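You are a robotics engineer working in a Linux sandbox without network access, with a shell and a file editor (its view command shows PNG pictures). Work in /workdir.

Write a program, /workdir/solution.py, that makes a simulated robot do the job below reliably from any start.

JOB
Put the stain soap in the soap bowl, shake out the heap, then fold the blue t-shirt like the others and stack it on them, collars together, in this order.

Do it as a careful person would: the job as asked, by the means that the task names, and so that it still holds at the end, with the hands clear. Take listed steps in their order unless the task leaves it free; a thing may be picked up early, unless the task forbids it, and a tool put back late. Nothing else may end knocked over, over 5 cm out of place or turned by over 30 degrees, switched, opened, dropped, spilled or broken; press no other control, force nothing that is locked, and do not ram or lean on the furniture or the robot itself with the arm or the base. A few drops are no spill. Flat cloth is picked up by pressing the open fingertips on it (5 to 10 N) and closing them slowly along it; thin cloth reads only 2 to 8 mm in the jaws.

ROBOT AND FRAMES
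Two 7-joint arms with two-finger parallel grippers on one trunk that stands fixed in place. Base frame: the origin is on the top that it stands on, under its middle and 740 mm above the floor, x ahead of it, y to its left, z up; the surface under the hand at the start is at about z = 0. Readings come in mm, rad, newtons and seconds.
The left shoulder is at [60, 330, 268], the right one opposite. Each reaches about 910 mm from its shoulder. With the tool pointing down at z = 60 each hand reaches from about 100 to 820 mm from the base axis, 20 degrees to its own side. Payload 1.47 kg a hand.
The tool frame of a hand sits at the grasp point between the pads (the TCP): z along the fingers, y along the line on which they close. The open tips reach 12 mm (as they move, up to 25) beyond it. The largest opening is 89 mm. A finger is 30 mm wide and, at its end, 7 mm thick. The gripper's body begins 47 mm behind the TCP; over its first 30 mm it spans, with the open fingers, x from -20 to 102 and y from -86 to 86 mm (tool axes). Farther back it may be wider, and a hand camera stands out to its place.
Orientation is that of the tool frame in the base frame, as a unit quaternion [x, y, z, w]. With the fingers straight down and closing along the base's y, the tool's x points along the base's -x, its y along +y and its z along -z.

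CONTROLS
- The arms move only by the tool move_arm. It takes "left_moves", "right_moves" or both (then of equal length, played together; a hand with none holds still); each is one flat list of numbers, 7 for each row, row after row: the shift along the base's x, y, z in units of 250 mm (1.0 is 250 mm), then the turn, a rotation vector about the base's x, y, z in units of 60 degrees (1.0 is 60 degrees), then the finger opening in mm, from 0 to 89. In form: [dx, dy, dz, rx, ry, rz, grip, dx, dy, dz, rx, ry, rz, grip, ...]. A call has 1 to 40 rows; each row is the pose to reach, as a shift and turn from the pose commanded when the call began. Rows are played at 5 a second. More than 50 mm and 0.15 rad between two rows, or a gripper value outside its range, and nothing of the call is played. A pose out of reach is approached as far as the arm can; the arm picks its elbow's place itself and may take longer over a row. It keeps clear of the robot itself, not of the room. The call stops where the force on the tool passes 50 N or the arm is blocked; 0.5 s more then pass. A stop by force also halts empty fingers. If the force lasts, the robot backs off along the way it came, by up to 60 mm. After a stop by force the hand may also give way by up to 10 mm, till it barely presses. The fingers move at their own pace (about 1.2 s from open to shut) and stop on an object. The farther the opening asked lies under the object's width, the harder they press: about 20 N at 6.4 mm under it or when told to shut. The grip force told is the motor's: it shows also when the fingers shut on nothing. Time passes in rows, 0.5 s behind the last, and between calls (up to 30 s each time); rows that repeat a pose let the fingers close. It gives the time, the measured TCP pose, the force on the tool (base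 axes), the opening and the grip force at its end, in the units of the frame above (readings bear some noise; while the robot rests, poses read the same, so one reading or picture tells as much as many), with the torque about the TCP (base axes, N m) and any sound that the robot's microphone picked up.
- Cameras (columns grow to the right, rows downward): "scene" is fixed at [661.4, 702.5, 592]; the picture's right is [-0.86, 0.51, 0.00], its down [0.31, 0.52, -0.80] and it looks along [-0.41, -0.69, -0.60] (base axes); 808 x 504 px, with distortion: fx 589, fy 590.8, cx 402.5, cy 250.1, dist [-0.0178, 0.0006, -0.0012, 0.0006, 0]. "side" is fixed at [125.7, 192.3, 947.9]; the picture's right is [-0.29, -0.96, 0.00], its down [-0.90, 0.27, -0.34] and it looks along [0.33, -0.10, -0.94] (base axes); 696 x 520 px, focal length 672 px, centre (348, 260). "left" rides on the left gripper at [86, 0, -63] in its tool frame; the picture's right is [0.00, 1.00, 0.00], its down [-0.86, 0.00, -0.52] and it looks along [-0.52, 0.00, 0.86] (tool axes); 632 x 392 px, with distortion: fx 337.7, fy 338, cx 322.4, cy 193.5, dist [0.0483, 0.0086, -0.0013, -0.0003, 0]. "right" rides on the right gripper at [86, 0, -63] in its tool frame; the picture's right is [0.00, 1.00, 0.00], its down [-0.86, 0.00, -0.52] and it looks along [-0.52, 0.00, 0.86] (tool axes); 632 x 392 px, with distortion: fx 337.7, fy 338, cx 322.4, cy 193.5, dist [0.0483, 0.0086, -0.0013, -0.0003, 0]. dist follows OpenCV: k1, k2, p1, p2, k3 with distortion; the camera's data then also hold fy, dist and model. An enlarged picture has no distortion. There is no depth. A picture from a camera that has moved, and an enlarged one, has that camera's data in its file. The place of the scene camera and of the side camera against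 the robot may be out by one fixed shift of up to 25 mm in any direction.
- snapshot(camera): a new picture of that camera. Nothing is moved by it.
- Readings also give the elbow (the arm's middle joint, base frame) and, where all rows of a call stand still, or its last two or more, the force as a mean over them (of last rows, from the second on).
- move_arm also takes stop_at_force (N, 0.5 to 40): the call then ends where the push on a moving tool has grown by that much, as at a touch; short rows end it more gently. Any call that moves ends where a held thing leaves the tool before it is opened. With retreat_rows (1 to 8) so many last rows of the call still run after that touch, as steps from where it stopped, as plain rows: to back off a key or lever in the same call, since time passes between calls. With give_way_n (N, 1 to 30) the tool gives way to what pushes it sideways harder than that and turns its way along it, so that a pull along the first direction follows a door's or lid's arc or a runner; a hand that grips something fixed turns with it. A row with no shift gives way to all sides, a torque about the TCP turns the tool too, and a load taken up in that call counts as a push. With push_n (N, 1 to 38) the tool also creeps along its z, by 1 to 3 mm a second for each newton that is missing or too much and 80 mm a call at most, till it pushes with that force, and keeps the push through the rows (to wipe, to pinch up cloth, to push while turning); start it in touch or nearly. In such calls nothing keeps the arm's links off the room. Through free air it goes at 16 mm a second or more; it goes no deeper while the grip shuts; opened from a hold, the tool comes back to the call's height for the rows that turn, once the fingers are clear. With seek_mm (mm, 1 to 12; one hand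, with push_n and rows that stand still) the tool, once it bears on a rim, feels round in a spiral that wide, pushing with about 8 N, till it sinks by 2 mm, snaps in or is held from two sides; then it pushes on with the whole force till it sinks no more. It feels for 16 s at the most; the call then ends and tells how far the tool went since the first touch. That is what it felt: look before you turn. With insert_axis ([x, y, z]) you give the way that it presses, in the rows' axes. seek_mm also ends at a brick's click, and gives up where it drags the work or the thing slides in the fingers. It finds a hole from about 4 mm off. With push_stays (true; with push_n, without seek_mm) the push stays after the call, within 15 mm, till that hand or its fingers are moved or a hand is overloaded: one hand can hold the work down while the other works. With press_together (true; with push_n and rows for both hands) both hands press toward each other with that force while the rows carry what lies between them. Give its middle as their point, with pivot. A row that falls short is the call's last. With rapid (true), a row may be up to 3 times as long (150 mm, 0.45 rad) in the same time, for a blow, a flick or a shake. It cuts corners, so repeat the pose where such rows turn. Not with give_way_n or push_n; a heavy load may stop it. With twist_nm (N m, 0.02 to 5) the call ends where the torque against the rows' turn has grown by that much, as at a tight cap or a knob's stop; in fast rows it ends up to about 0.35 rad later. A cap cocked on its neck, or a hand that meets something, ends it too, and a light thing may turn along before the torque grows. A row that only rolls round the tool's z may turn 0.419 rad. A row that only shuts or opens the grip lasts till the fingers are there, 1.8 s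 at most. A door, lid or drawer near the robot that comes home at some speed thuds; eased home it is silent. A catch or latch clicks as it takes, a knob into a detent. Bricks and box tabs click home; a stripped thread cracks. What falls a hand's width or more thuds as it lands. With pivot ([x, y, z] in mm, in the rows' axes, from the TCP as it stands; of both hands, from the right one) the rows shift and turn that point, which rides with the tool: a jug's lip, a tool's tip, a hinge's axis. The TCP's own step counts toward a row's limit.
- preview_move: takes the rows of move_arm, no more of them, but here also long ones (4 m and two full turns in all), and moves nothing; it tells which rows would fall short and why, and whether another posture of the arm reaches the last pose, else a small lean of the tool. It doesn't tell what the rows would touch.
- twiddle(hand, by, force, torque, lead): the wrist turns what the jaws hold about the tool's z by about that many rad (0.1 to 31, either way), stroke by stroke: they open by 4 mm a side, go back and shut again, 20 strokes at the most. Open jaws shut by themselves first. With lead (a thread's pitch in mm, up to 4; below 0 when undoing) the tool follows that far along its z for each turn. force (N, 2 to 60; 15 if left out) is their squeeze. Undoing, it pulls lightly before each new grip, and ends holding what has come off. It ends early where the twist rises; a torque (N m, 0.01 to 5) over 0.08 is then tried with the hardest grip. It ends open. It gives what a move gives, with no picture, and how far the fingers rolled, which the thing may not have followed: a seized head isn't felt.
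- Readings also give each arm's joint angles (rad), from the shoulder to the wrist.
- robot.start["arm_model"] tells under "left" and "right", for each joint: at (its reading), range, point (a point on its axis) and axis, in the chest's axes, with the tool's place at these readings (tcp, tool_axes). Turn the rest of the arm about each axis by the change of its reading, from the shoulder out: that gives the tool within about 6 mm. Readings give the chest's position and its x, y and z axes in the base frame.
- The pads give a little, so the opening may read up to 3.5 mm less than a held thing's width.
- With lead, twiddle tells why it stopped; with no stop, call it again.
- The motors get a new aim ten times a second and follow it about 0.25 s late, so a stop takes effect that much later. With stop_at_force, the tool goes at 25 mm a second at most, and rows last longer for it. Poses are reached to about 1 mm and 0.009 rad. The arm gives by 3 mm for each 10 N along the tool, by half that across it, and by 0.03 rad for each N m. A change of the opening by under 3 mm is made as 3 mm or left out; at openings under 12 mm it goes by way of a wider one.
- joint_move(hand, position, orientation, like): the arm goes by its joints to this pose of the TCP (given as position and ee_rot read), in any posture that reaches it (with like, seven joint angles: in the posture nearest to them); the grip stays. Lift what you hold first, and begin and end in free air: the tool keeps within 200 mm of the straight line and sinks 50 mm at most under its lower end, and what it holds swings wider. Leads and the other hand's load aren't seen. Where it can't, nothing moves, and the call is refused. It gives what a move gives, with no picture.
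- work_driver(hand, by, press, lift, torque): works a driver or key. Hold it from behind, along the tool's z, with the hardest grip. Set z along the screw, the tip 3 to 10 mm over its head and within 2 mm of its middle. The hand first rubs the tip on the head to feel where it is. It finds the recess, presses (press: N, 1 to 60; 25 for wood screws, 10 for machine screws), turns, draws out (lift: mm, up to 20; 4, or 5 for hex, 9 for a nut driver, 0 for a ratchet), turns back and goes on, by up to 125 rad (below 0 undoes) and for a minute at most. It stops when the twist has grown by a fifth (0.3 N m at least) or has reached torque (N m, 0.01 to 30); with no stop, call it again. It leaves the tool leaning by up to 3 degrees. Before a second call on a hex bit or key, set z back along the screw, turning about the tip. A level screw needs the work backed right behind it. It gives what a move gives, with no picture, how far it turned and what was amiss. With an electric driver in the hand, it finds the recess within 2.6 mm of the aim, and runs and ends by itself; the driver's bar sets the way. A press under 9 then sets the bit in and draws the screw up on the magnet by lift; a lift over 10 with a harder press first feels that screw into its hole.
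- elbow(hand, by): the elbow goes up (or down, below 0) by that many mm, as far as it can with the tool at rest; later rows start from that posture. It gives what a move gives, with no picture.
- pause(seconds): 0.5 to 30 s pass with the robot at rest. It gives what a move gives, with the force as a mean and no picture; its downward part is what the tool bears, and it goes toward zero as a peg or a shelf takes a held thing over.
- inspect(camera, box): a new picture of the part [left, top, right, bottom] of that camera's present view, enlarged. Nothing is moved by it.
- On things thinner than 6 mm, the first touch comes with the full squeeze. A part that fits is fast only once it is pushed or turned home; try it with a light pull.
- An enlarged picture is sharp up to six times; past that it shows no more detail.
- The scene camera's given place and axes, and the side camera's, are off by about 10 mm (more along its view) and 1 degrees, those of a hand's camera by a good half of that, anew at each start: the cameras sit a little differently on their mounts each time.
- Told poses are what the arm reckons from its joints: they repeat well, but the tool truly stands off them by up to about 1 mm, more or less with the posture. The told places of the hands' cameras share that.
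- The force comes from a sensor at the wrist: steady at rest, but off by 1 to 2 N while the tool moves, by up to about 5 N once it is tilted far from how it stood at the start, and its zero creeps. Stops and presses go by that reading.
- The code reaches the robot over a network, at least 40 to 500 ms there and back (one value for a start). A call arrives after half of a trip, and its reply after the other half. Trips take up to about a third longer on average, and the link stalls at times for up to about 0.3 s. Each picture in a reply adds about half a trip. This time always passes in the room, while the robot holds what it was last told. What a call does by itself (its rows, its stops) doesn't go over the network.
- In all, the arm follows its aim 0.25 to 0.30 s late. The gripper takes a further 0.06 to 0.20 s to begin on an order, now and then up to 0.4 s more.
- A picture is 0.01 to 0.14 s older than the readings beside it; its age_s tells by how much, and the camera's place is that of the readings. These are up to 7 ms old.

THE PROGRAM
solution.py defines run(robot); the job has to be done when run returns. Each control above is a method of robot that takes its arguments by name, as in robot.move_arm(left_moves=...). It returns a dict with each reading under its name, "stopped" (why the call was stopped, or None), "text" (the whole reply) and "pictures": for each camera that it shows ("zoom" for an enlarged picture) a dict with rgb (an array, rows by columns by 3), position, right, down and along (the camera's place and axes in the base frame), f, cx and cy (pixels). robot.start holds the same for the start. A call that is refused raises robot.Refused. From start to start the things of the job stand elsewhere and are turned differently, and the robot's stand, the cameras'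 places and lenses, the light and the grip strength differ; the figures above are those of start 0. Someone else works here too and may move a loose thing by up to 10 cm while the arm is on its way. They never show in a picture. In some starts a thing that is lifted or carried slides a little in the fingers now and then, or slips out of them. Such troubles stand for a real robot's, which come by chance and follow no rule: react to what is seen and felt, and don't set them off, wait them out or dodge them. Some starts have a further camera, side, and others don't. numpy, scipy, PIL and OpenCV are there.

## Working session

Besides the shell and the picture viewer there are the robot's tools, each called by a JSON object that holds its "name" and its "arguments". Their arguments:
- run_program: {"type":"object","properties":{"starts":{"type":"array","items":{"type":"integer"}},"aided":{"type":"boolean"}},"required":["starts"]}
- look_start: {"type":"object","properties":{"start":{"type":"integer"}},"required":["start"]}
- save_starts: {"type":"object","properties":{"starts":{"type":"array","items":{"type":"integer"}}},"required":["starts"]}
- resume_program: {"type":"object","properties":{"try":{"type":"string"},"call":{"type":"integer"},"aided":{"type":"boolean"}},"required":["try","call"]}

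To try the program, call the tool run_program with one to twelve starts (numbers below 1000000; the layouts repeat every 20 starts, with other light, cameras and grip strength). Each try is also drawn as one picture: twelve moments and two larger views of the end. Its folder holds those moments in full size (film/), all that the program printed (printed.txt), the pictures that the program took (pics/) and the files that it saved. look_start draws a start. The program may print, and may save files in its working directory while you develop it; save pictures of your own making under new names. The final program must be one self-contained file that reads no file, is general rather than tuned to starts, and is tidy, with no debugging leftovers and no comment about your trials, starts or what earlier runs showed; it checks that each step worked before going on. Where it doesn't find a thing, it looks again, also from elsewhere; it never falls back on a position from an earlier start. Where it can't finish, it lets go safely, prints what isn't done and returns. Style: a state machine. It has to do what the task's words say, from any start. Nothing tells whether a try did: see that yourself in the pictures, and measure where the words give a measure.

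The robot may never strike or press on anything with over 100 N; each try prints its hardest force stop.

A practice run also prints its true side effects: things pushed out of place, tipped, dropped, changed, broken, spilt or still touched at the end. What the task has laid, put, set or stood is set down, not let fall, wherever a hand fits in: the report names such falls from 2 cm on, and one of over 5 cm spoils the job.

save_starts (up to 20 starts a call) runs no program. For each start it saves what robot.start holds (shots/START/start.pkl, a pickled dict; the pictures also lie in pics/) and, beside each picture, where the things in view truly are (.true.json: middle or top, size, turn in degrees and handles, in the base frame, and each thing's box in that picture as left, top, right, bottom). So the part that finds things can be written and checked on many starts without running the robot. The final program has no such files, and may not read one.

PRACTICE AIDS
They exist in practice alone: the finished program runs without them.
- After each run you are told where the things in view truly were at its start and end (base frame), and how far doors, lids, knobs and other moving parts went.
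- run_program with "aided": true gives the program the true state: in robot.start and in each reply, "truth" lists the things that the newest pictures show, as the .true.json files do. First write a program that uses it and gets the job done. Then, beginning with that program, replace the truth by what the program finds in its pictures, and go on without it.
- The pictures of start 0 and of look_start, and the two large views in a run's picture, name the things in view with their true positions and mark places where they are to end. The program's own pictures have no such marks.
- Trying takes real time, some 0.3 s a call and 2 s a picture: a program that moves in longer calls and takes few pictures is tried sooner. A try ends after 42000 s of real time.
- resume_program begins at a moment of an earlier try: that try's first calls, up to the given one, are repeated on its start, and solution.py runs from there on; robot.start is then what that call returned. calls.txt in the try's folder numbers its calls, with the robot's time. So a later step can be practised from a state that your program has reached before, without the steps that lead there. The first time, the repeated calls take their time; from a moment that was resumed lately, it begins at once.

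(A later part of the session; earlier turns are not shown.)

```bash
cd /workdir && cat src/c_cloth.py src/d_hands.py
```

```text
class Cloth:
    """The blue shirt as one view shows it: its silhouette, outline and print."""

    def __init__(self, view, table, z=4.0):
        self.patch = patch = Patch(view.position, (520, 640), 2.0)
        colours = view.colours(patch, z)
        blue = patch.morph(colours['blue'], cv2.MORPH_OPEN, 3)
        blobs = [b for b in patch.blobs(blue, 1500) if table.outside(patch.xy[b].mean(0)) < 0]
        if not blobs:
            raise Trouble('the blue shirt is not in view')
        blue = np.any(blobs, 0)
        around = patch.morph(patch.hull(blue), cv2.MORPH_ERODE, 2)
        marks = [b for b in patch.blobs(colours['white'], 60) if around[b].mean() > .7 and patch.depth(blue)[b].max() > -7]
        self.motif = np.any(marks, 0) if marks else np.zeros(patch.shape, bool)
        self.mask = ndimage.binary_fill_holes(patch.blobs(patch.morph(blue | self.motif, cv2.MORPH_CLOSE, 4), 0)[0])
        self.motif &= self.mask
        self.whole = not (patch.morph(~colours['seen'], cv2.MORPH_DILATE, 4) & self.mask).any()
        self.light = view.onto(patch, z, view.tones)[..., 0]
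        self.field = patch.depth(self.mask)
        self.outline, self.points = patch.outline(self.mask), patch.xy[self.mask]
        self.centre, self.area = self.points.mean(0), patch.area(self.mask)

    def depth(self, xy):
        return self.patch.read(self.field, xy)

    def tips(self):
        """Pairs of protruding points with their outward headings, the most promising pair first."""
        smooth = ndimage.gaussian_filter(self.mask.astype(np.float32), 14 / self.patch.step)
        sharp = 1 - 2 * self.patch.read(smooth, self.outline)
        peaks = np.flatnonzero((sharp == ndimage.maximum_filter1d(sharp, 25, mode='wrap')) & (sharp > .08))
        tips = []
        for k in peaks:
            point = self.outline[k]
            tips.append((point, heading(point - self.points[norm(self.points - point) < 35].mean(0)), sharp[k]))
        worth = lambda a, b: min(norm(a[0] - b[0]), 420) + 300 * max(a[2], b[2]) + 60 * min(a[2], b[2])
        return [(a[:2], b[:2]) for a, b in sorted(itertools.combinations(tips, 2), key=lambda pair: -worth(*pair))]

    def farthest(self, direction, among):
        """The outline's farthest point in a direction, among some of its points."""
        points = self.outline[among] if np.any(among) else self.outline
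        reach = points @ direction
        return points[reach > reach.max() - 2].mean(0)

    def body(self):
        """The hem with both side seams, as a Box centred on the hem and heading for the collar; or None."""
        hem = [(0, y) for y in np.linspace(-.8, .8, 11)]
        marks = np.array(hem + [(x, side) for side in (1, -1) for x in np.linspace(40, 180, 8)])

        def misfit(x):
            return np.r_[self.depth(x[:2] + (marks * [1, x[3] / 2]) @ [unit(x[2]), unit(x[2] + 90)]), (x[3] - HEM) / 8]

        corners = cv2.approxPolyDP(cv2.convexHull(self.outline.astype(np.float32)), 4, True)[:, 0].astype(float)
        guesses = []
        for a, b in itertools.permutations(corners, 2):
            angle = heading(a - b) - 90
            if 270 < norm(a - b) < 390 and (self.centre - a) @ unit(angle) > 80:
                guesses.append(np.r_[(a + b) / 2, angle, HEM])
        fits = [least_squares(misfit, x, loss='soft_l1', f_scale=4, x_scale=[4, 4, 1, 4], max_nfev=30).x
                for x in sorted(guesses, key=lambda x: abs(misfit(x)).mean())[:4]]
        for x in sorted(fits, key=lambda x: abs(misfit(x)).mean())[:1]:
            body = Box(x[:2], x[2], 0, x[3])
            body.misfit = abs(misfit(x)).mean()
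            shown = body.local(self.patch.xy[self.motif])
            body.face_up = len(shown) * self.patch.step ** 2 > 600
            in_place = not body.face_up or ((abs(shown[:, 0] - 260) < 95) & (abs(shown[:, 1]) < 90)).mean() > .8
            if body.misfit < 4.5 and abs(x[3] - HEM) < 35 and in_place:
                return body
        return None

    def corner(self, frame, along, across, reach=70):
        """The outline's corner near the frame's point (along, across), with `along` 0 at the hem."""
        outward = np.array([-1 if along < 100 else 1, np.sign(across)]) @ frame.axes / np.sqrt(2)
        return self.farthest(outward, norm(self.outline - frame.point(along, across)) < reach)

    def neck(self, frame):
        """The middle between the collar's two points."""
        local = frame.local(self.outline)
        return np.mean([self.farthest(frame.axes[0], abs(local[:, 1] - 60 * side) < 35) for side in (1, -1)], 0)

    def sleeve(self, frame, side):
        local = frame.local(self.outline)
        return self.farthest(np.array([.3, side]) @ frame.axes, local[:, 0] > 290)

    def edges(self, frame, stations):
        """How far the cloth reaches to the left and to the right of the frame's axis at each station."""
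        local = frame.local(self.points)
        rows = [local[abs(local[:, 0] - x) < 6, 1] for x in stations]
        return {side: np.array([(side * row).max(initial=0) + 1 for row in rows]) for side in (1, -1)}


LEANS = ((0, 0), (20, 2), (35, 6), (-15, 3))        # leans of the tool about the closing line, with their costs
FEASIBLE = 40.0                                     # a plan that costs more is not carried out


class Style:
    """How cloth is pinched and let go; lengths in mm."""

    def __init__(self, bite, slant=0.0, thick=3.0, land=12.0, loss=0.0, follow=45.0, trail=0.0):
        self.bite, self.slant = bite, slant         # the jaws' opening; their angle to the way the cloth is taken
        self.thick, self.land = thick, land         # the cloth's height at the pinch; the fingertips' at the end
        self.loss = loss                            # the length that the pinch gathers up
        self.follow, self.trail = follow, trail     # how far the loosened fingers go on; how they lean back then

    def pinch(self, corner, out, side=None):
        """The point and closing heading for an edge facing `out`, by a corner on its `side` if there is one."""
        inset, share = self.bite / 2 - 7, self.slant / 90
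        if side is None:
            return corner - (inset + share * (12 - inset)) * out, heading(out) + self.slant
        closing = np.cos(np.radians(self.slant)) * out + np.sin(np.radians(self.slant)) * side
        return corner - (inset + share * (14 - inset)) * out - (18 + share * (inset - 18)) * side, heading(closing)


HEAP = Style(45, thick=15, land=14, follow=0)
HEM_LAY = Style(45, land=12)
FLAP_HEM = Style(45, land=12, loss=15)
FLAP_SLEEVE = Style(45, thick=5, land=20, loss=32)
HALF = Style(45, slant=45, thick=10, land=24, loss=15)
TOW = Style(65, thick=18, land=PILE_HEIGHT + 12, loss=16)
TOW_HEIGHT = 110.0


def touching(xy, z, turn, opening=0.0):
    """The pose in which the lowest corner of a fingertip is at height z."""
    x, y, _ = abs(turn.as_matrix()[2])
    return at(xy, z + 13 * x + (opening / 2 + 5) * y), turn


def leaving(xy, way, turn, style):
    """The last poses of a path: down, on along `way` while the cloth slides out, and up."""
    end = xy + style.follow * way
    return [touching(xy, style.land, turn, 16), touching(end, style.land + 3, turn, 16), (at(end, style.land + 110), turn)]


class Hands:
    """Plans and carries out the ways of handling the shirt."""

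    def __init__(self, rig):
        self.rig = rig

    def take(self, plan, styles):
        """Presses the open fingertips on the cloth and shuts them."""
        rig, styles = self.rig, dict(zip(plan.hands, styles))
        rig.approach(plan, max(style.bite for style in styles.values()))
        rig.move({h: [(o.path[1][0] + [0, 0, styles[h].thick + 4], o.path[1][1])] for h, o in plan.options.items()})
        wait = 4 + int(max(style.thick for style in styles.values()) / 4)
        rig.play({h: [(rig.pose[h], rig.grip[h])] * wait + [(rig.pose[h], 0)] for h in plan.hands}, push_n=7)
        self.check_hold(plan)

    def check_hold(self, plan):
        if min(self.rig.opening(hand) for hand in plan.hands) < .8:
            raise Trouble('no cloth in the jaws')

    def release(self, ends):
        """Loosens the jaws at the first of three poses, lets the cloth slide out up to the second and rises."""
        self.rig.play({h: [(path[0], 16), (between(*path[:2], .5), 16), (path[1], 16), (path[1], 30)]
                       + [(between(*path[1:], k / 3), 30) for k in (1, 2, 3)] for h, path in ends.items()})

    @staticmethod
    def lay_path(hand, way, spot, span, style):
        """Picks up a point, hangs the shirt out and draws it down over the table toward the spot."""
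        (point, _), camera, lean, turn, pitch, last_lean, far = way
        first, high, last = tool(camera, lean), tool(camera + turn, pitch, spot.angle), tool(camera + turn, last_lean)
        over = lambda along, z: at(spot.point(along, SIDE[hand] * span / 2), z)
        return [(at(point, 170), first), touching(point, 0, first), (at(point, 170), first), (over(250, 610), high),
                (over(far, 540), high), (over(far - 40, 420), high), (over(250, 170), tool(camera + turn, 20, spot.angle)),
                (over(80, 50), last)] + leaving(over(10, 0)[:2], -spot.axes[0], last, style)

    def plan_lay(self, pinches, spot, style, span=None):
        """With a span the two pinches are the hem's corners; without, they are any two points."""
        def options(hand, pinch):
            other = pinches[1] if pinch is pinches[0] else pinches[0]
            turn, found = wrap(spot.angle + 90 - heading(SIDE[hand] * (pinch[0] - other[0]))), []
            for flip, (lean, cost), (last, more), pitch, extra, far in itertools.product(
                    (90, -90), LEANS, LEANS[::3], (40, 58), (0,) if span else (0, 45, -45), (540, 460) if span else (480,)):
                way = pinch, pinch[1] + flip, lean, turn + extra, pitch, last, far
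                cost += more + abs(extra) / 20 + (540 - far) / 20 * bool(span) + max(abs(turn) - 110, 0)
                found.append(Option(self.lay_path(hand, way, spot, span or 400, style), cost, way=way))
            return found

        plan = self.rig.assign(pinches, options)
        far = min(option.way[-1] for option in plan.options.values())
        for option in plan.options.values():
            option.way = *option.way[:-1], far
        return plan

    def lay(self, plan, spot, style, span=None):
        """Lifts the shirt by two points, pulls it taut, shakes it and lays it down."""
        rig = self.rig
        part = lambda width, first, last=None: {h: self.lay_path(h, o.way, spot, width, style)[first:last]
                                                for h, o in plan.options.items()}
        self.take(plan, [style] * 2)
        apart = lambda: norm(rig.pose['left'][0] - rig.pose['right'][0])
        rig.move(part(span or min(apart() + 70, 400), 2, 4), step=80)
        self.check_hold(plan)
        if not span:
            rig.move(part(480, 3, 4), stop_at_force=2.5)
            span = apart() - 15
        swings = [at(along * spot.axes[0], z) for along, z in ((0, 0), (70, -40), (-50, -10), (70, -40), (-50, -10), (70, -40), (0, 0))]
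        rig.play({h: [((pose[0] + swing, pose[1]), 0) for swing in swings] for h, (pose,) in part(span, 3, 4).items()}, rapid=True)
        self.check_hold(plan)
        rig.move(part(span, 4, 9), step=70)
        self.release(part(span, 8))

    def plan_fold(self, jobs):
        """Each job (pinch, landing point, style) takes cloth over a fold line in an arc."""
        def options(hand, job):
            (start, closing), end, style = job
            radius, way, found = norm(end - start) / 2, (end - start) / norm(end - start), []
            turn = -2 * wrap(closing - heading(way), 180) if 20 < style.slant < 70 else 0
            for flip, (lean, cost) in itertools.product((90, -90), LEANS):
                first = tool(closing + flip, lean)
                lasts = [(tool(closing + flip + turn, last), more + style.trail / 6) for last, more in LEANS]
                lasts += [(tool(closing + flip + turn, k * style.trail, heading(-way)), (1 - k) * style.trail / 6)
                          for k in (1, .6) if style.trail]
                for last, more in lasts:
                    arc = [(at(start + (end - start) * s, 8 + radius * k + style.land * s), between((start, first), (end, last), s)[1])
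                           for s, k in ((.12, .4), (.35, .7), (.6, .66), (.85, .3))]
                    path = [(at(start, 130), first), touching(start, 0, first)] + arc + leaving(end, way, last, style)
                    found.append(Option(path, cost + more, style=style))
            return found

        return self.rig.assign(jobs, options)

    def carry_out(self, plan):
        """Carries out a fold or a tow."""
        self.take(plan, [option.style for option in plan.options.values()])
        self.rig.move(plan.part(2, -2), step=35)
        self.check_hold(plan)
        self.release(plan.part(-3))

    @staticmethod
    def route(start, out, end, goal, lead, run):
        """A curve on which a packet that trails behind its pinch turns from the heading `out` to `goal`."""
        share, bend, length = np.linspace(0, 1, 49)[:, None], 0.0, norm(end - start)
        for _ in range(4):
            controls = start, start + lead * length * unit(out), end - run * length * unit(goal + bend), end
            points = sum(w * share ** k * (1 - share) ** (3 - k) * c for k, (w, c) in enumerate(zip((1, 3, 3, 1), controls)))
            headings, skew = [out], 0.0
            for step in np.diff(points, axis=0):
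                off = wrap(heading(step) - headings[-1])
                headings.append(headings[-1] + np.degrees(np.sin(np.radians(off)) * norm(step) / 110))
                skew = max(skew, abs(off) * min(1, length / 150))
            error = wrap(headings[-1] - goal)
            bend = np.clip(bend - 1.6 * error, -35, 35)
        return points, np.array(headings), error ** 2 / 8 + skew / 8 + max(skew - 60, 0)

    def plan_tow(self, packet, pile, hazard):
        """Draws the packet by the middle of one edge onto the pile; hazard(points) prices what is in the way."""
        def options(hand, edge):
            half = (packet.width if edge % 180 else packet.length) / 2
            out, goal, found = packet.angle + edge, pile.angle + edge, []
            start, _ = TOW.pinch(packet.centre + half * unit(out), unit(out))
            end = pile.centre + (norm(start - packet.centre) - TOW.loss) * unit(goal)
            routes = [self.route(start, out, end, goal, lead, run) for lead in (.1, .35) for run in (.3, .55)]
            for points, headings, cost in sorted(routes, key=lambda route: route[2] + hazard(route[0]))[:3]:
                cost += hazard(points) + {0: 3, 180: 8}.get(edge, 0)
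                for flip, (lean, more), extra in itertools.product((90, -90), LEANS[:3], (0, 12)):
                    def held(k):
                        away = points[k] - self.rig.arms[hand].base
                        return tool(headings[k] + flip, np.clip((norm(away) - 600) / 4.2, 0, 70) + extra, heading(away))

                    first, path = tool(out + flip, lean), []
                    for k in range(3, 48, 6):
                        left = norm(end - points[k])
                        z = min(25 + 1.2 * norm(points[k] - start), TOW.land + 12 + .45 * left, TOW_HEIGHT)
                        path.append(touching(points[k], max(z, TOW.land + 12) if pile.outside(points[k]) < 70 else z, held(k)))
                    path = [(at(start, 140), first), touching(start, 0, first)] + path + leaving(end, unit(goal), held(48), TOW)
                    found.append(Option(path, cost + more + extra / 6, style=TOW, edge=edge))
            return found

        toward = heading(pile.centre - packet.centre)
        edges = sorted((0, 90, 180, -90), key=lambda edge: abs(wrap(packet.angle + edge - toward)))[:2]
        return cheapest(self.rig.assign([edge], options) for edge in edges)
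```

```bash
cd /workdir && cat src/e_job.py src/dev_log.py
```

```text
SHIRT = [(0, 178), (250, 178), (280, 212), (365, 268), (450, 170), (490, 60)]       # half the flat outline, from the hem
HALF_WIDTH = 104.0


class Job:
    """The state machine: each state does one step, checks it and returns the next state."""
    MAX_STEPS, MAX_LIFTS = 45, 11

    def __init__(self, robot):
        self.rig = Rig(robot)
        self.eyes, self.hands = Eyes(self.rig), Hands(self.rig)
        self.soap = self.bowl = self.pile = self.cloth = self.spot = self.frame = None
        self.soap_done = self.stacked = False
        self.count = collections.Counter()

    def run(self):
        state = self.survey
        for _ in range(self.MAX_STEPS):
            try:
                state = state()
            except Trouble as trouble:
                print('Trouble in %s: %s' % (state.__name__, trouble))
                self.let_go()
                state = self.size_up if self.soap_done and state != self.survey else self.survey
            if state is None:
                break
        self.let_go()
        for done, what in ((self.soap_done, 'the soap is not in its bowl'), (self.stacked, 'the blue shirt is not neatly on the pile')):
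            if not done:
                print('Not done:', what)

    def attempt(self, name, limit):
        self.count[name] += 1
        return self.count[name] <= limit

    def let_go(self):
        """Sets down whatever the hands hold, and takes them clear."""
        rig = self.rig
        try:
            shut = [h for h in HANDS if rig.grip[h] < 14]
            holding = [h for h in shut if rig.opening(h) > .8]
            if holding and max(rig.pose[h][0][2] for h in holding) > 110:
                rig.move({h: [(at(rig.pose[h][0], 110), tool(heading(rig.pose[h][1].apply([1, 0, 0]))))] for h in holding})
            if holding and min(rig.pose[h][0][2] for h in holding) > 25:
                rig.move({h: [touching(rig.pose[h][0], 6, rig.pose[h][1])] for h in holding}, stop_at_force=4)
            if shut:
                rig.set_grip(shut, 58)
            low = [h for h in HANDS if rig.pose[h][0][2] < 120]
            if low:
                rig.shift(low, np.array([0, 0, 130.0]))
            rig.rest()
        except Trouble as trouble:
            print('Trouble in letting go:', trouble)

    def survey(self):
        if not self.attempt('survey', 5):
            return None
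        views, table = self.eyes.look_round(25 * (self.count['survey'] - 1)), self.eyes.table
        patch = Patch(table.centre, (table.length / 2, table.width / 2), 2.5, table.angle)
        self.bowl, self.soap, self.pile = (find(views, patch, table) for find in (find_bowl, find_soap, find_pile))
        blue = patch.blobs(sum(view.colours(patch, 20)['blue'].astype(int) for view in views) > 1, 8000)
        if self.bowl is None or not self.soap or not self.pile or not blue:
            return self.survey
        self.shirt_at = patch.xy[blue[0]].mean(0)
        self.soap_done = norm(self.soap.centre - self.bowl) < 35
        return self.size_up if self.soap_done else self.put_soap

    def plan_soap(self):
        soap, bowl, heap = self.soap, self.bowl, self.shirt_at
        across = unit(heading(bowl - soap.centre) + 90)
        vias = [(soap.centre + bowl) / 2 + k * across for k in (0, 80, -80, 160, -160)]
        via = min(vias, key=lambda p: max(220 - norm(p - heap), 0) + max(230 - p[0], 0) + max(self.eyes.table.outside(p) + 120, 0))
        passing = np.r_[np.linspace(soap.centre, via, 6)[1:], np.linspace(via, bowl, 6)]
        z = 110 if norm(passing - heap).min() > 170 else 185

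        def options(hand, _):
            found = []
            for flip, (lean, cost), turn in itertools.product((0, 180), LEANS, (0, 45, -45, 90, -90, 135, -135)):
                first, middle, last = (tool(soap.angle + flip + k * turn, lean) for k in (0, .5, 1))
                found.append(Option([(at(soap.centre, 190), first), touching(soap.centre, 4, first), (at(soap.centre, z), first),
                                     (at(via, z), middle), (at(bowl, 110), last), touching(bowl, 9, last)], cost + abs(turn) / 90))
            return found

        return self.rig.assign([soap], options)

    def put_soap(self):
        if not self.attempt('soap', 6):
            return None
        rig, table, plan = self.rig, self.eyes.table, self.plan_soap()
        (hand, option), = plan.options.items()
        _, grasp, lift, via, over, inside = option.path
        rig.approach(plan, 72)
        for z in (190, 50):
            if z < 190:
                rig.move({hand: [touching(self.soap.centre, z, grasp[1])]}, step=40)
            seen = find_soap([self.eyes.shoot(hand)], Patch(self.soap.centre, 180, 1.5), table)
            if not seen or norm(seen.centre - self.soap.centre) > 12 or abs(wrap(seen.angle - self.soap.angle, 180)) > 14:
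                rig.move({hand: [lift]})
                return self.check_soap
            self.soap = seen if z == 190 else self.soap
        rig.move({hand: [touching(self.soap.centre, 4, grasp[1])]}, stop_at_force=8)
        if rig.pose[hand][0][2] < grasp[0][2] + 10:
            rig.set_grip([hand], 10)
        if not 18 < rig.opening(hand) < 55:
            self.let_go()
            return self.check_soap
        try:
            rig.move({hand: [lift, via, over]})
            bowl = find_bowl([self.eyes.shoot(hand)], Patch(self.bowl, 200, 2.0), table)
            self.bowl = self.bowl if bowl is None else bowl
            rig.move({hand: [touching(self.bowl, 55, inside[1])]})
            rig.move({hand: [touching(self.bowl, 9, inside[1])]}, stop_at_force=4)
            rig.set_grip([hand], min(rig.opening(hand) + 13, 89))
            rig.shift([hand], np.array([0, 0, 130.0]))
        except Trouble as trouble:
            print('Trouble in carrying the soap:', trouble)
            self.let_go()
        return self.check_soap

    def check_soap(self):
        for place in (self.bowl, self.soap.centre):
            view, patch = self.eyes.above(place, 520), Patch(place, 400, 2.0)
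            bowl, soap = find_bowl([view], patch, self.eyes.table), find_soap([view], patch, self.eyes.table)
            self.bowl = self.bowl if bowl is None else bowl
            if soap:
                self.soap, self.soap_done = soap, norm(soap.centre - self.bowl) < 35
                return self.size_up if self.soap_done else self.put_soap
        return self.survey

    def look(self, z=4.0, height=690.0):
        """Looks at the shirt from above, again from another place if it isn't seen whole."""
        angle = self.frame.angle if self.frame else 0.0
        for turn in (0, 45, -45):
            self.cloth = Cloth(self.eyes.above(self.shirt_at, height, angle + turn), self.eyes.table, z)
            off, self.shirt_at = norm(self.cloth.centre - self.shirt_at), self.cloth.centre
            if self.cloth.whole and off < 150:
                break
            height = 690.0
        return self.cloth

    def hazard(self, points, clear=0.0):
        """The price of cloth at these points: off the table, or near the bowl or the robot's feet."""
        over = lambda x: np.maximum(x, 0).max(-1) ** 2 / 40
        return (over(self.eyes.table.outside(points) + clear + 5) + 2 * over(BOWL_RADIUS + 40 + clear - norm(points - self.bowl))
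                + over(130 + clear - norm(points)) + sum(over(160 + clear - norm(points - arm.base)) for arm in self.rig.arms.values()))

    def flap_jobs(self, frame, side, hem, sleeve, half=(HALF_WIDTH, HALF_WIDTH)):
        """The pinches that take the hem's corner and the sleeve over a line along the body."""
        out, jobs = side * frame.axes[1], []
        for point, beside, style, line in ((hem, -frame.axes[0], FLAP_HEM, half[0]), (sleeve, None, FLAP_SLEEVE, half[1])):
            pinch = style.pinch(point, out, beside)
            jobs.append((pinch, pinch[0] - (2 * ((pinch[0] - frame.centre) @ out - line) - style.loss) * out, style))
        return jobs

    @staticmethod
    def half_jobs(frame, length, shoulders):
        """The pinches that take both shoulders over to the hem."""
        jobs = []
        for side, shoulder in zip((1, -1), shoulders):
            pinch = HALF.pinch(shoulder, frame.axes[0], side * frame.axes[1])
            along, across = frame.local(pinch[0])
            jobs.append((pinch, frame.point(length - along + HALF.loss, across), HALF))
        return jobs

    @staticmethod
    def hem_pinches(frame, corners):
        pinches = [HEM_LAY.pinch(corner, -frame.axes[0], side * frame.axes[1]) for side, corner in zip((1, -1), corners)]
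        return pinches, min(norm(pinches[0][0] - pinches[1][0]), 314)

    def rehearse(self, spot):
        """What it would cost to lay, fold and stack the shirt with its hem at the spot."""
        hands, turned = self.hands, Box(spot.point(360, 0), spot.angle + 180, 0, 0)
        pinches, span = self.hem_pinches(turned, [turned.point(0, side * 176) for side in (1, -1)])
        cost = hands.plan_lay(pinches, spot, HEM_LAY, span).cost
        for side in (1, -1):
            jobs = self.flap_jobs(spot, side, spot.point(0, side * 176), spot.point(365, side * 255))
            cost += min(hands.plan_fold(jobs).cost, 25 + sum(hands.plan_fold([job]).cost for job in jobs))
        cost += hands.plan_fold(self.half_jobs(spot, 480, [spot.point(455, side * HALF_WIDTH) for side in (1, -1)])).cost
        return cost + self.plan_tow(Box(spot.point(120, 0), spot.angle, 240, 2 * HALF_WIDTH)).cost

    def plan_tow(self, packet):
        return self.hands.plan_tow(packet, self.pile, lambda points: self.hazard(points[:30], 60))

    def choose_spot(self):
        """Where to lay the shirt: clear of everything, and with every later step in reach."""
        half = np.array(SHIRT, float)
        corners = np.r_[half, half[::-1] * [1, -1], half[:1]]
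        outline = np.concatenate([np.linspace(a, b, 4) for a, b in zip(corners, corners[1:])])
        places = np.stack(np.meshgrid(np.arange(150, 520, 10.0), np.arange(-340, 340, 10.0)), -1).reshape(-1, 2)
        found = []
        for angle in range(-40, 101, 10):
            points = places[:, None] + outline @ [unit(angle), unit(angle + 90)]
            cost = (self.hazard(points) + np.maximum(25 - self.pile.outside(points), 0).max(1) ** 2 / 40
                    + (wrap(angle - self.pile.angle) / 15) ** 2 / 2 + (points.mean(1)[:, 1] / 120) ** 2 + ((places[:, 0] - 230) / 80) ** 2)
            for _ in range(3):
                best = cost.argmin()
                found.append((cost[best], Box(places[best], angle, 0, 0)))
                cost[norm(places - places[best]) < 45] = np.inf
        spot, least = None, np.inf
        for cost, candidate in sorted(found, key=lambda f: f[0])[:14]:
            if cost + 8 < least:
                cost += self.rehearse(candidate)
                spot, least = (candidate, cost) if cost < least else (spot, least)
        return spot

    def size_up(self):
        """Looks at how the shirt lies and picks the step that suits it."""
        self.spot = self.spot or self.choose_spot()
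        cloth = self.look(height=690.0 if self.frame else 450.0)
        body = cloth.body()
        if body and not body.face_up and abs(wrap(body.angle - self.spot.angle)) < 35:
            neck = cloth.neck(body)
            edges = cloth.edges(body, (60, 140, 220))
            if norm(neck - body.centre) > 435 and (edges[1] + edges[-1]).min() > 325:
                self.frame = Box(body.centre, heading(neck - body.centre), norm(neck - body.centre), body.width)
                self.count['flap'] = 0
                return self.fold_side
        if not self.attempt('lift', self.MAX_LIFTS):
            return None
        return self.lay_flat if body else self.shake_out

    def shake_out(self):
        def pinch(tip):
            return tip[0] - 17 * unit(tip[1]), tip[1] + 90

        for tips in self.cloth.tips()[:6]:
            plan = self.hands.plan_lay([pinch(tip) for tip in tips], self.spot, HEAP)
            if plan.cost < FEASIBLE:
                self.frame, self.shirt_at = self.spot, self.spot.point(200, 0)
                self.hands.lay(plan, self.spot, HEAP)
                return self.size_up
        raise Trouble('no two points of the shirt are in reach')

    def lay_flat(self):
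        body = self.cloth.body()
        pinches, span = self.hem_pinches(body, [body.point(0, side * body.width / 2) for side in (1, -1)])
        plan = self.hands.plan_lay(pinches, self.spot, HEM_LAY, span)
        if plan.cost > FEASIBLE:
            return self.shake_out
        self.frame, self.shirt_at = self.spot, self.spot.point(240, 0)
        self.hands.lay(plan, self.spot, HEM_LAY, span)
        return self.size_up

    def fold_side(self):
        """Folds in a side that is still out, with both hands at once where they can."""
        cloth, frame = self.cloth, self.frame
        edges = cloth.edges(frame, np.linspace(25, frame.length - 60, 12))
        out = {side: (edges[side][0] > HALF_WIDTH + 35, edges[side][7:].max() > HALF_WIDTH + 45) for side in (1, -1)}
        side = next((side for side in (1, -1) if any(out[side])), None)
        if not side:
            return self.fold_half
        if not self.attempt('flap', 5):
            return self.size_up
        other = edges[-side][[1, -2]] if not any(out[-side]) else np.full(2, HALF_WIDTH)
        jobs = self.flap_jobs(frame, side, frame.point(0, side * edges[side][0]), cloth.sleeve(frame, side),
                              HALF_WIDTH + np.clip((HALF_WIDTH - other) / 2, -6, 6))
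        jobs = [job for job, needed in zip(jobs, out[side]) if needed]
        plan = self.hands.plan_fold(jobs)
        if plan.cost > FEASIBLE:
            plan = self.hands.plan_fold(jobs[-1:])
        if plan.cost > FEASIBLE:
            raise Trouble('a side of the shirt is out of reach')
        self.hands.carry_out(plan)
        self.shirt_at = frame.point(frame.length / 2, 0)
        moved = norm(self.look(6).neck(frame) - frame.point(frame.length, 0))
        return self.fold_side if moved < 35 else self.size_up

    def fold_half(self):
        cloth = self.cloth
        strip = square_up(cloth.patch, cloth.mask, self.frame.angle)
        frame = Box(strip.point(-strip.length / 2, 0), strip.angle, 0, strip.width)
        length = frame.local(cloth.neck(frame))[0]
        plan = self.hands.plan_fold(self.half_jobs(frame, length, [cloth.corner(frame, length - 25, side * strip.width / 2) for side in (1, -1)]))
        if plan.cost > FEASIBLE:
            raise Trouble('the shoulders are out of reach')
        self.hands.carry_out(plan)
        self.frame, self.shirt_at = frame, frame.point(length / 4, 0)
        return self.stack

    def stack(self):
        pile = find_pile([self.eyes.above(self.pile.centre, 520)], Patch(self.pile.centre, 300, 2.0), self.eyes.table)
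        self.pile = pile or self.pile
        cloth = self.look(12, 520)
        plan = self.plan_tow(square_up(cloth.patch, cloth.mask, self.frame.angle))
        if plan.cost > 2 * FEASIBLE:
            raise Trouble('the pile is out of reach')
        self.frame, self.shirt_at = self.pile, self.pile.centre
        self.hands.carry_out(plan)
        return self.check_stack

    def check_stack(self):
        self.look(PILE_HEIGHT + 10, 520)
        self.stacked = True
        return None


def run(robot):
    Job(robot).run()


# ---- development only
import os, time, traceback, json
START = int(os.getcwd().split('start')[-1].split('_')[0]) if '_start' in os.getcwd() else 0
LOG = open('log.txt', 'a') if '_start' in os.getcwd() else None
T0 = time.time()
def log(*a): print(*a, file=LOG, flush=True)
def r0(v): return np.round(np.array(v, float)).astype(int).tolist()
class Spy:
    def __init__(s, robot):
        s.r = robot; s.start = robot.start; s.Refused = robot.Refused; s.n = 0; s.truth = {}; s.note(robot.start)
    def note(s, L):
        for t in L.get('truth') or []: s.truth[t['name']] = t
    def __getattr__(s, name):
        def call(**kw):
            t = time.time(); s.n += 1
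            try: L = getattr(s.r, name)(**kw)
            except s.Refused as e: log(s.n, name, 'REFUSED', e); raise
            s.note(L); head = '%d %s t %.1f real %.0f' % (s.n, name, L.get('time_s', 0), time.time() - t)
            if name in ('snapshot', 'inspect'):
                b = [x for x in L.get('truth') or [] if 'blue' in x['name']]
                log(head, kw.get('camera'), {k: (b[0].get(k) if k in ('lies_open', 'top_z') else r0(b[0].get(k, 0))) for k in ('own_corners', 'neck', 'lies_open', 'top_z')} if b else '')
                if LOG and L.get('truth'): json.dump(L['truth'], open('truth_%03d.json' % s.n, 'w'))
            elif name == 'preview_move': log(head, L['text'][:600])
            else:
                hs = [h for h in HANDS if h + '_moves' in kw or kw.get('hand') == h] or HANDS
                n = len(kw.get(hs[0] + '_moves', [])) // 7
                odd = [l for l in L['text'].split('\n') if any(w in l for w in ('reach', 'meet', 'short', 'sound', 'thud'))]
                log(head, n or '', {k: v for k, v in kw.items() if k in ('push_n', 'stop_at_force', 'rapid')} or '', *['%s %s %s %s' % (h[0].upper(), r0(L[h + '_position']), L[h + '_opening'], L[h + '_force']) for h in hs], L['stopped'] or '', odd or '', '| q', *[np.round(L[h + '_joint angles'], 1).tolist() for h in hs])
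            return L
        return call
    def thing(s, name): return [t for k, t in s.truth.items() if name in k][0]
```

```bash
cd /workdir && cat tools/fake.py tools/fake2.py dev/lib.py dev/t_spot.py dev/t_heap.py tools/stages.py tools/zoomlook.py
```

```text
"""Kinematics-only stand-in for the robot, to catch code errors and unreachable poses."""
import pickle, json, glob, numpy as np, cv2, sys
from scipy.spatial.transform import Rotation as Rot
exec(open('/workdir/dev/kin.py').read())
class Fake:
    class Refused(Exception): pass
    def __init__(s, n):
        s.start = pickle.load(open(f'/workdir/shots/{n%20}/start.pkl', 'rb')); T = {}
        for f in glob.glob(f'/workdir/shots/{n%20}/pics/*.true.json'):
            for t in json.load(open(f))['things']: T[t['name']] = t
        s.start['truth'] = list(T.values()); s.st = dict(s.start); s.t = 0
        s.C = {h: Chain(s.start['arm_model'][h], np.array(s.start['chest position'])) for h in ('left', 'right')}
        s.q = {h: s.C[h].at.copy() for h in s.C}
    def rep(s):
        for h in s.C:
            p, R = s.C[h].fk(s.q[h])[:2]; s.st[h + '_position'] = p.tolist(); s.st[h + '_ee_rot'] = Rot.from_matrix(R).as_quat().tolist(); s.st[h + '_joint angles'] = s.q[h].tolist()
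        s.st['time_s'] = round(s.t, 1); s.st['text'] = ''
        return dict(s.st)
    def joint_move(s, hand, position, orientation, like):
        s.q[hand], e, a = s.C[hand].ik(like, np.array(position), Rot.from_quat(orientation).as_matrix(), 100); s.t += 4
        return s.rep()
    def balls(s, h):
        t, R, P, A = s.C[h].fk(s.q[h]); out = []
        def seg(a, b, r, n): out.extend(np.r_[a + (b - a) * k, r] for k in np.linspace(0, 1, n))
        seg(P[0] - [0, 0, 230], P[0], 60, 4); seg(P[0], P[2], 62, 6); seg(P[3], P[4], 55, 8); seg(P[4], P[6], 50, 3); seg(P[6], t - 75 * R[:, 2], 46, 3)
        seg(t - 62 * R[:, 2] - 55 * R[:, 1], t - 62 * R[:, 2] + 55 * R[:, 1], 28, 4); seg(t - 30 * R[:, 2], t + 10 * R[:, 2], 18, 3); seg(t + R @ [86, 0, -70], t + R @ [86, 0, -70], 24, 1)
        return np.array(out)
    def move_arm(s, left_moves=None, right_moves=None, rapid=False, **kw):
        M = {h: np.array(m).reshape(-1, 7) for h, m in (('left', left_moves), ('right', right_moves)) if m is not None}
        Z = {h: s.C[h].fk(s.q[h])[:2] for h in M}; prev = {h: (np.zeros(3), Rot.identity()) for h in M}
        n = len(list(M.values())[0]); s.calls = getattr(s, 'calls', 0) + 1
        for i in range(n):
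            for h in M:
                r = M[h][i]; p0, R0 = Z[h]; pp, pr = prev[h]
                dR = Rot.from_rotvec(r[3:6] * np.pi / 3); k = 3 if rapid else 1
                assert np.linalg.norm(r[:3] * 250 - pp) <= 50 * k and (dR * pr.inv()).magnitude() <= .15 * k
                pp = r[:3] * 250; prev[h] = pp, dR; q0 = s.q[h]
                s.q[h], e, a = s.C[h].ik(s.q[h], p0 + pp, dR.as_matrix() @ R0)
                if e > 2 or a > .02 or np.abs(s.q[h] - q0).max() > .9: print('   !! ', s.calls, h, 'row', i, (p0 + pp).round(), round(e), round(a, 2), s.q[h].round(2))
                s.st[h + '_opening'] = r[6]
            a, b = s.balls('left'), s.balls('right')
            D = np.linalg.norm(a[:, None, :3] - b[None, :, :3], axis=2) - a[:, None, 3] - b[None, :, 3]
            if D.min() < 25: print('   near', s.calls, i, D.min().round(), np.unravel_index(D.argmin(), D.shape))
            for h, x in (('left', a), ('right', b)):
                z = (x[4:24, 2] - x[4:24, 3])
                if z.min() < 50: print('   low', s.calls, h, i, z.min().round(), z.argmin() + 4)
        s.t += n * .2 + .6
        return s.rep()
    def snapshot(s, camera): return s.start
    def pause(s, seconds): s.t += seconds; return s.rep()
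"""Kinematics-only stand-in, with a crude scripted truth, for catching code errors."""
import sys; sys.path.insert(0,'/workdir/tools')
from fake import *
class Fake2(Fake):
    def __init__(s,n):
        super().__init__(n); s.T=s.start['truth']; s.held={}
    def rep(s):
        r=super().rep(); r['truth']=s.T; r['stopped']=None; return r
    def snapshot(s,camera): return s.rep()
    def move_arm(s,**kw):
        r=super().move_arm(**kw)
        for h in('left','right'):
            if r[h+'_opening']==0: s.st[h+'_opening']=r[h+'_opening']=3.
        return r
import sys,time,json,glob,os,re,pickle; sys.path.insert(0,'/workdir/tools')
from pic import load
for _f in ('a_motion','b_sight','c_cloth','d_hands','e_job'):
    if os.path.exists(f'/workdir/src/{_f}.py'): exec(compile(open(f'/workdir/src/{_f}.py').read(),_f+'.py','exec'))
def r0(v,k=0): return np.round(np.array(v,float),k).tolist() if k else np.round(np.array(v,float)).astype(int).tolist()
def handpics(d): return [f for f in sorted(glob.glob(d+'/pics/*.png')) if 'left' in f or 'right' in f]
def mk(f,op=89): return View('left' if 'left' in f else 'right',load(f),op)
class Run:
    def __init__(s,d,sl=slice(2,10)):
        s.d=d; s.V=[mk(f) for f in handpics(d)[sl]]
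        s.green={h:np.median(np.concatenate([v.table_tones() for v in s.V if v.hand==h]),0) for h in HANDS}
        for v in s.V: v.balance(s.green[v.hand])
        c=d+'/mount.pkl'
        if not os.path.exists(c): pickle.dump(mount_errors(s.V),open(c,'wb'))
        s.err=pickle.load(open(c,'rb'))
        for v in s.V: v.mount(s.err[v.hand])
        s.table=find_table(s.V)
    def view(s,f,op=89):
        if isinstance(f,int): f=glob.glob(s.d+'/pics/%03d_*.png'%f)[0]
        v=mk(f,op); v.balance(s.green[v.hand]); v.mount(s.err[v.hand]); return v
def show(patch,img): return np.ascontiguousarray(img[::-1,::-1])
def px(patch,xy):
    c=(np.array(xy)-patch.corner)@patch.axes.T/patch.step; return np.stack([patch.shape[1]-1-c[...,1],patch.shape[0]-1-c[...,0]],-1).round().astype(np.int32)
def sheet(I,cols,out):
    H=max(i.shape[0] for i in I); W=max(i.shape[1] for i in I); I=[np.pad(i,((0,H-i.shape[0]),(0,W-i.shape[1]),(0,0))) for i in I]
    I=I+[I[0]*0]*(-len(I)%cols); cv2.imwrite(out,np.vstack([np.hstack(I[i:i+cols]) for i in range(0,len(I),cols)])[...,::-1])
def label(im,t,y=16): cv2.putText(im,t,(4,y),0,.5,(0,0,0),3); cv2.putText(im,t,(4,y),0,.5,(255,255,255),1); return im
def drawbox(im,patch,b,col=(255,255,0)): cv2.polylines(im,[px(patch,[b.point(a*b.length/2,c*b.width/2) for a,c in((1,1),(1,-1),(-1,-1),(-1,1))])],True,col,1)
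def looks(d):
    fs=sorted(glob.glob(d+'/pics/*.png')); out=[]
    for i,f in enumerate(fs):
        if 'scene' in f and i>4 and 'scene' not in fs[i-1] and fs[i-1][-8:]==fs[i-2][-8:] and json.load(open(fs[i-2][:-3]+'json'))['position'][2]>550: out.append(fs[i-2])
    return out
def pic(v,c,half,s,z=4,ang=0,outline=True):
    q=Patch((c.points.min(0)+c.points.max(0))/2,half,s,ang); im=show(q,v.onto(q,z,v.rgb))
    if outline: cv2.polylines(im,[px(q,c.outline)],True,(255,255,0),1)
    return q,im
exec(open('/workdir/dev/lib.py').read())
def layout(i):
    T={}
    for f in glob.glob(f'/workdir/shots/{i}/pics/*.true.json'):
        for t in json.load(open(f))['things']: T[t['name']]=t
    X={2:((120,-150),(900,200),90),12:((120,-150),(840,200),80),17:(None,(490,-400),0)}.get(i)
    bowl=np.array(T['soap bowl']['centre'][:2] if 'soap bowl' in T else X[0],float)
    r=T.get('folded red t-shirt'); pile=Box(r['centre'][:2],r['yaw']-90,230,205) if r else Box(X[1],X[2],230,205)
    ty={0:30,1:130,16:130,18:75,4:-25,6:-75,10:-75,19:-75,17:-75,7:-124,14:-124}.get(i,-172); tx=250 if i in(7,14,18) else 300
    table=Box((tx,ty),90,1175,778) if i not in(2,12) else Box((520,15),0,1175,778)
    return T,bowl,pile,table
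class R0:
    class Refused(Exception): pass
    def __init__(s,i): s.start=pickle.load(open(f'/workdir/shots/{i}/start.pkl','rb'))
def job(i):
    J=Job(R0(i)); T,J.bowl,J.pile,J.eyes.table=layout(i); return J,T
if __name__=='__main__':
  for i in [int(a) for a in sys.argv[1:]] or range(20):
    J,T=job(i); t=time.time(); s=J.choose_spot(); t=time.time()-t; C=[]; ch=J.rig.assign
    def spy(*a): p=ch(*a); C.append('%d%s'%(min(p.cost,999),''.join(h[0] for h in p.hands))); return p
    J.rig.assign=spy; c=J.rehearse(s); print(i,r0(s.centre),s.angle,'pile',r0([*J.pile.centre,J.pile.angle]),'cost',round(c),C,'%.0fs'%t)
exec(open('/workdir/dev/lib.py').read()); I=[]
for d in sorted(glob.glob('runs/008_start*')):
    R=Run(d); L=looks(d)
    if not L: continue
    b=[t for t in json.load(open(d+'/truth_006.json')) if 'blue' in t['name']][0]; F=Box(b['centre'][:2],heading(np.array(b['neck'][:2])-b['centre'][:2]),0,0)
    for v in (R.view(L[0]),R.view(L[1]),R.V[3],R.V[6]):
        c=Cloth(v,R.table); sm=ndimage.gaussian_filter(c.mask.astype(np.float32),4.5); sh=1-2*c.patch.read(sm,c.outline); n=len(sh)
        pk=np.flatnonzero((sh==ndimage.maximum_filter1d(sh,21,mode='wrap'))&(sh>.1)); o=[]
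        for k in pk:
            l,r=[-sh[(k+s*np.arange(1,16))%n].min() for s in(1,-1)]; o.append((r0(F.local(c.outline[k])),round(sh[k]*100),round(min(l,r)*100)))
        o.sort(key=lambda a:-a[1]-1.5*a[2]); print(d[-3:],o[:3])
    if len(I)<4: v=R.V[0]; q=Patch(F.centre,150,.7,F.angle); I.append(show(q,v.onto(q,4,v.rgb)))
sheet(I,4,'view/m.jpg')
"""ortho of each look (the picture before each scene snapshot that follows two hand snapshots)"""
import sys,re,os; sys.path.insert(0,'/workdir/tools')
from pic import *
def looks(d):
    fs=sorted(glob.glob(d+'/pics/*.png')); out=[]
    for i,f in enumerate(fs):
        if 'scene' in f and i>4 and 'scene' not in fs[i-1] and fs[i-1][-8:]==fs[i-2][-8:] and load(fs[i-2])['position'][2]>550: out.append(fs[i-2])
    return out
if __name__=='__main__':
    rows=[]; s=float(sys.argv[2]); skip=int(sys.argv[3]); N=int(sys.argv[4])
    for d in sys.argv[5:]:
        row=[]
        for f in looks(d)[skip:skip+N]:
            c=load(f); y=round(c['position'][1]/50)*50; o=ortho(c,3,100,740,y-330,y+330,s); o=cv2.addWeighted(o,.85,grid(o,740,y+330,s),.15,0)
            cv2.putText(o,d.split('start')[1]+':'+os.path.basename(f)[:3],(40,25),0,.6,(255,255,255),2); row.append(o)
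        if row: rows.append(np.hstack(row+[row[0]*0]*(N-len(row))))
    cv2.imwrite(sys.argv[1],np.vstack(rows)[...,::-1])
import sys; sys.path.insert(0,'/workdir/tools')
from pic import *
def blue(im):
    f=im.astype(np.float32)+4; return (np.log(f[...,2]/f[...,1])>.08)&(np.log(f[...,2]/f[...,0])>.3)
def crop(f,half=200,s=.85,z=3):
    c=load(f); o=ortho(c,z,100,740,-750,500,4); m=cv2.erode(blue(o).astype(np.uint8),np.ones((5,5))); r,k=np.nonzero(m); x,y=740-4*(r.min()+r.max())/2,500-4*(k.min()+k.max())/2
    x,y=round(x),round(y); o=ortho(c,z,x-half,x+half,y-half,y+half,s); o=cv2.addWeighted(o,.88,grid(o,x+half,y+half,s),.12,0)
    cv2.putText(o,f.split('start')[1].replace('/pics/',':')[:-4],(40,25),0,.6,(255,255,255),2); return o
if __name__=='__main__':
    out,cols,half,s=sys.argv[1],int(sys.argv[2]),int(sys.argv[3]),float(sys.argv[4]); I=[]
    for a in sys.argv[6:]:
        a=a.split(':'); I.append(crop(glob.glob(f'/workdir/runs/{sys.argv[5]}_start{a[0]}/pics/{int(a[1]):03d}_*.png')[0],half,s,float(a[2]) if len(a)>2 else 3))
    I+=[I[0]*0]*(-len(I)%cols); cv2.imwrite(out,np.vstack([np.hstack(I[i:i+cols]) for i in range(0,len(I),cols)])[...,::-1])
```

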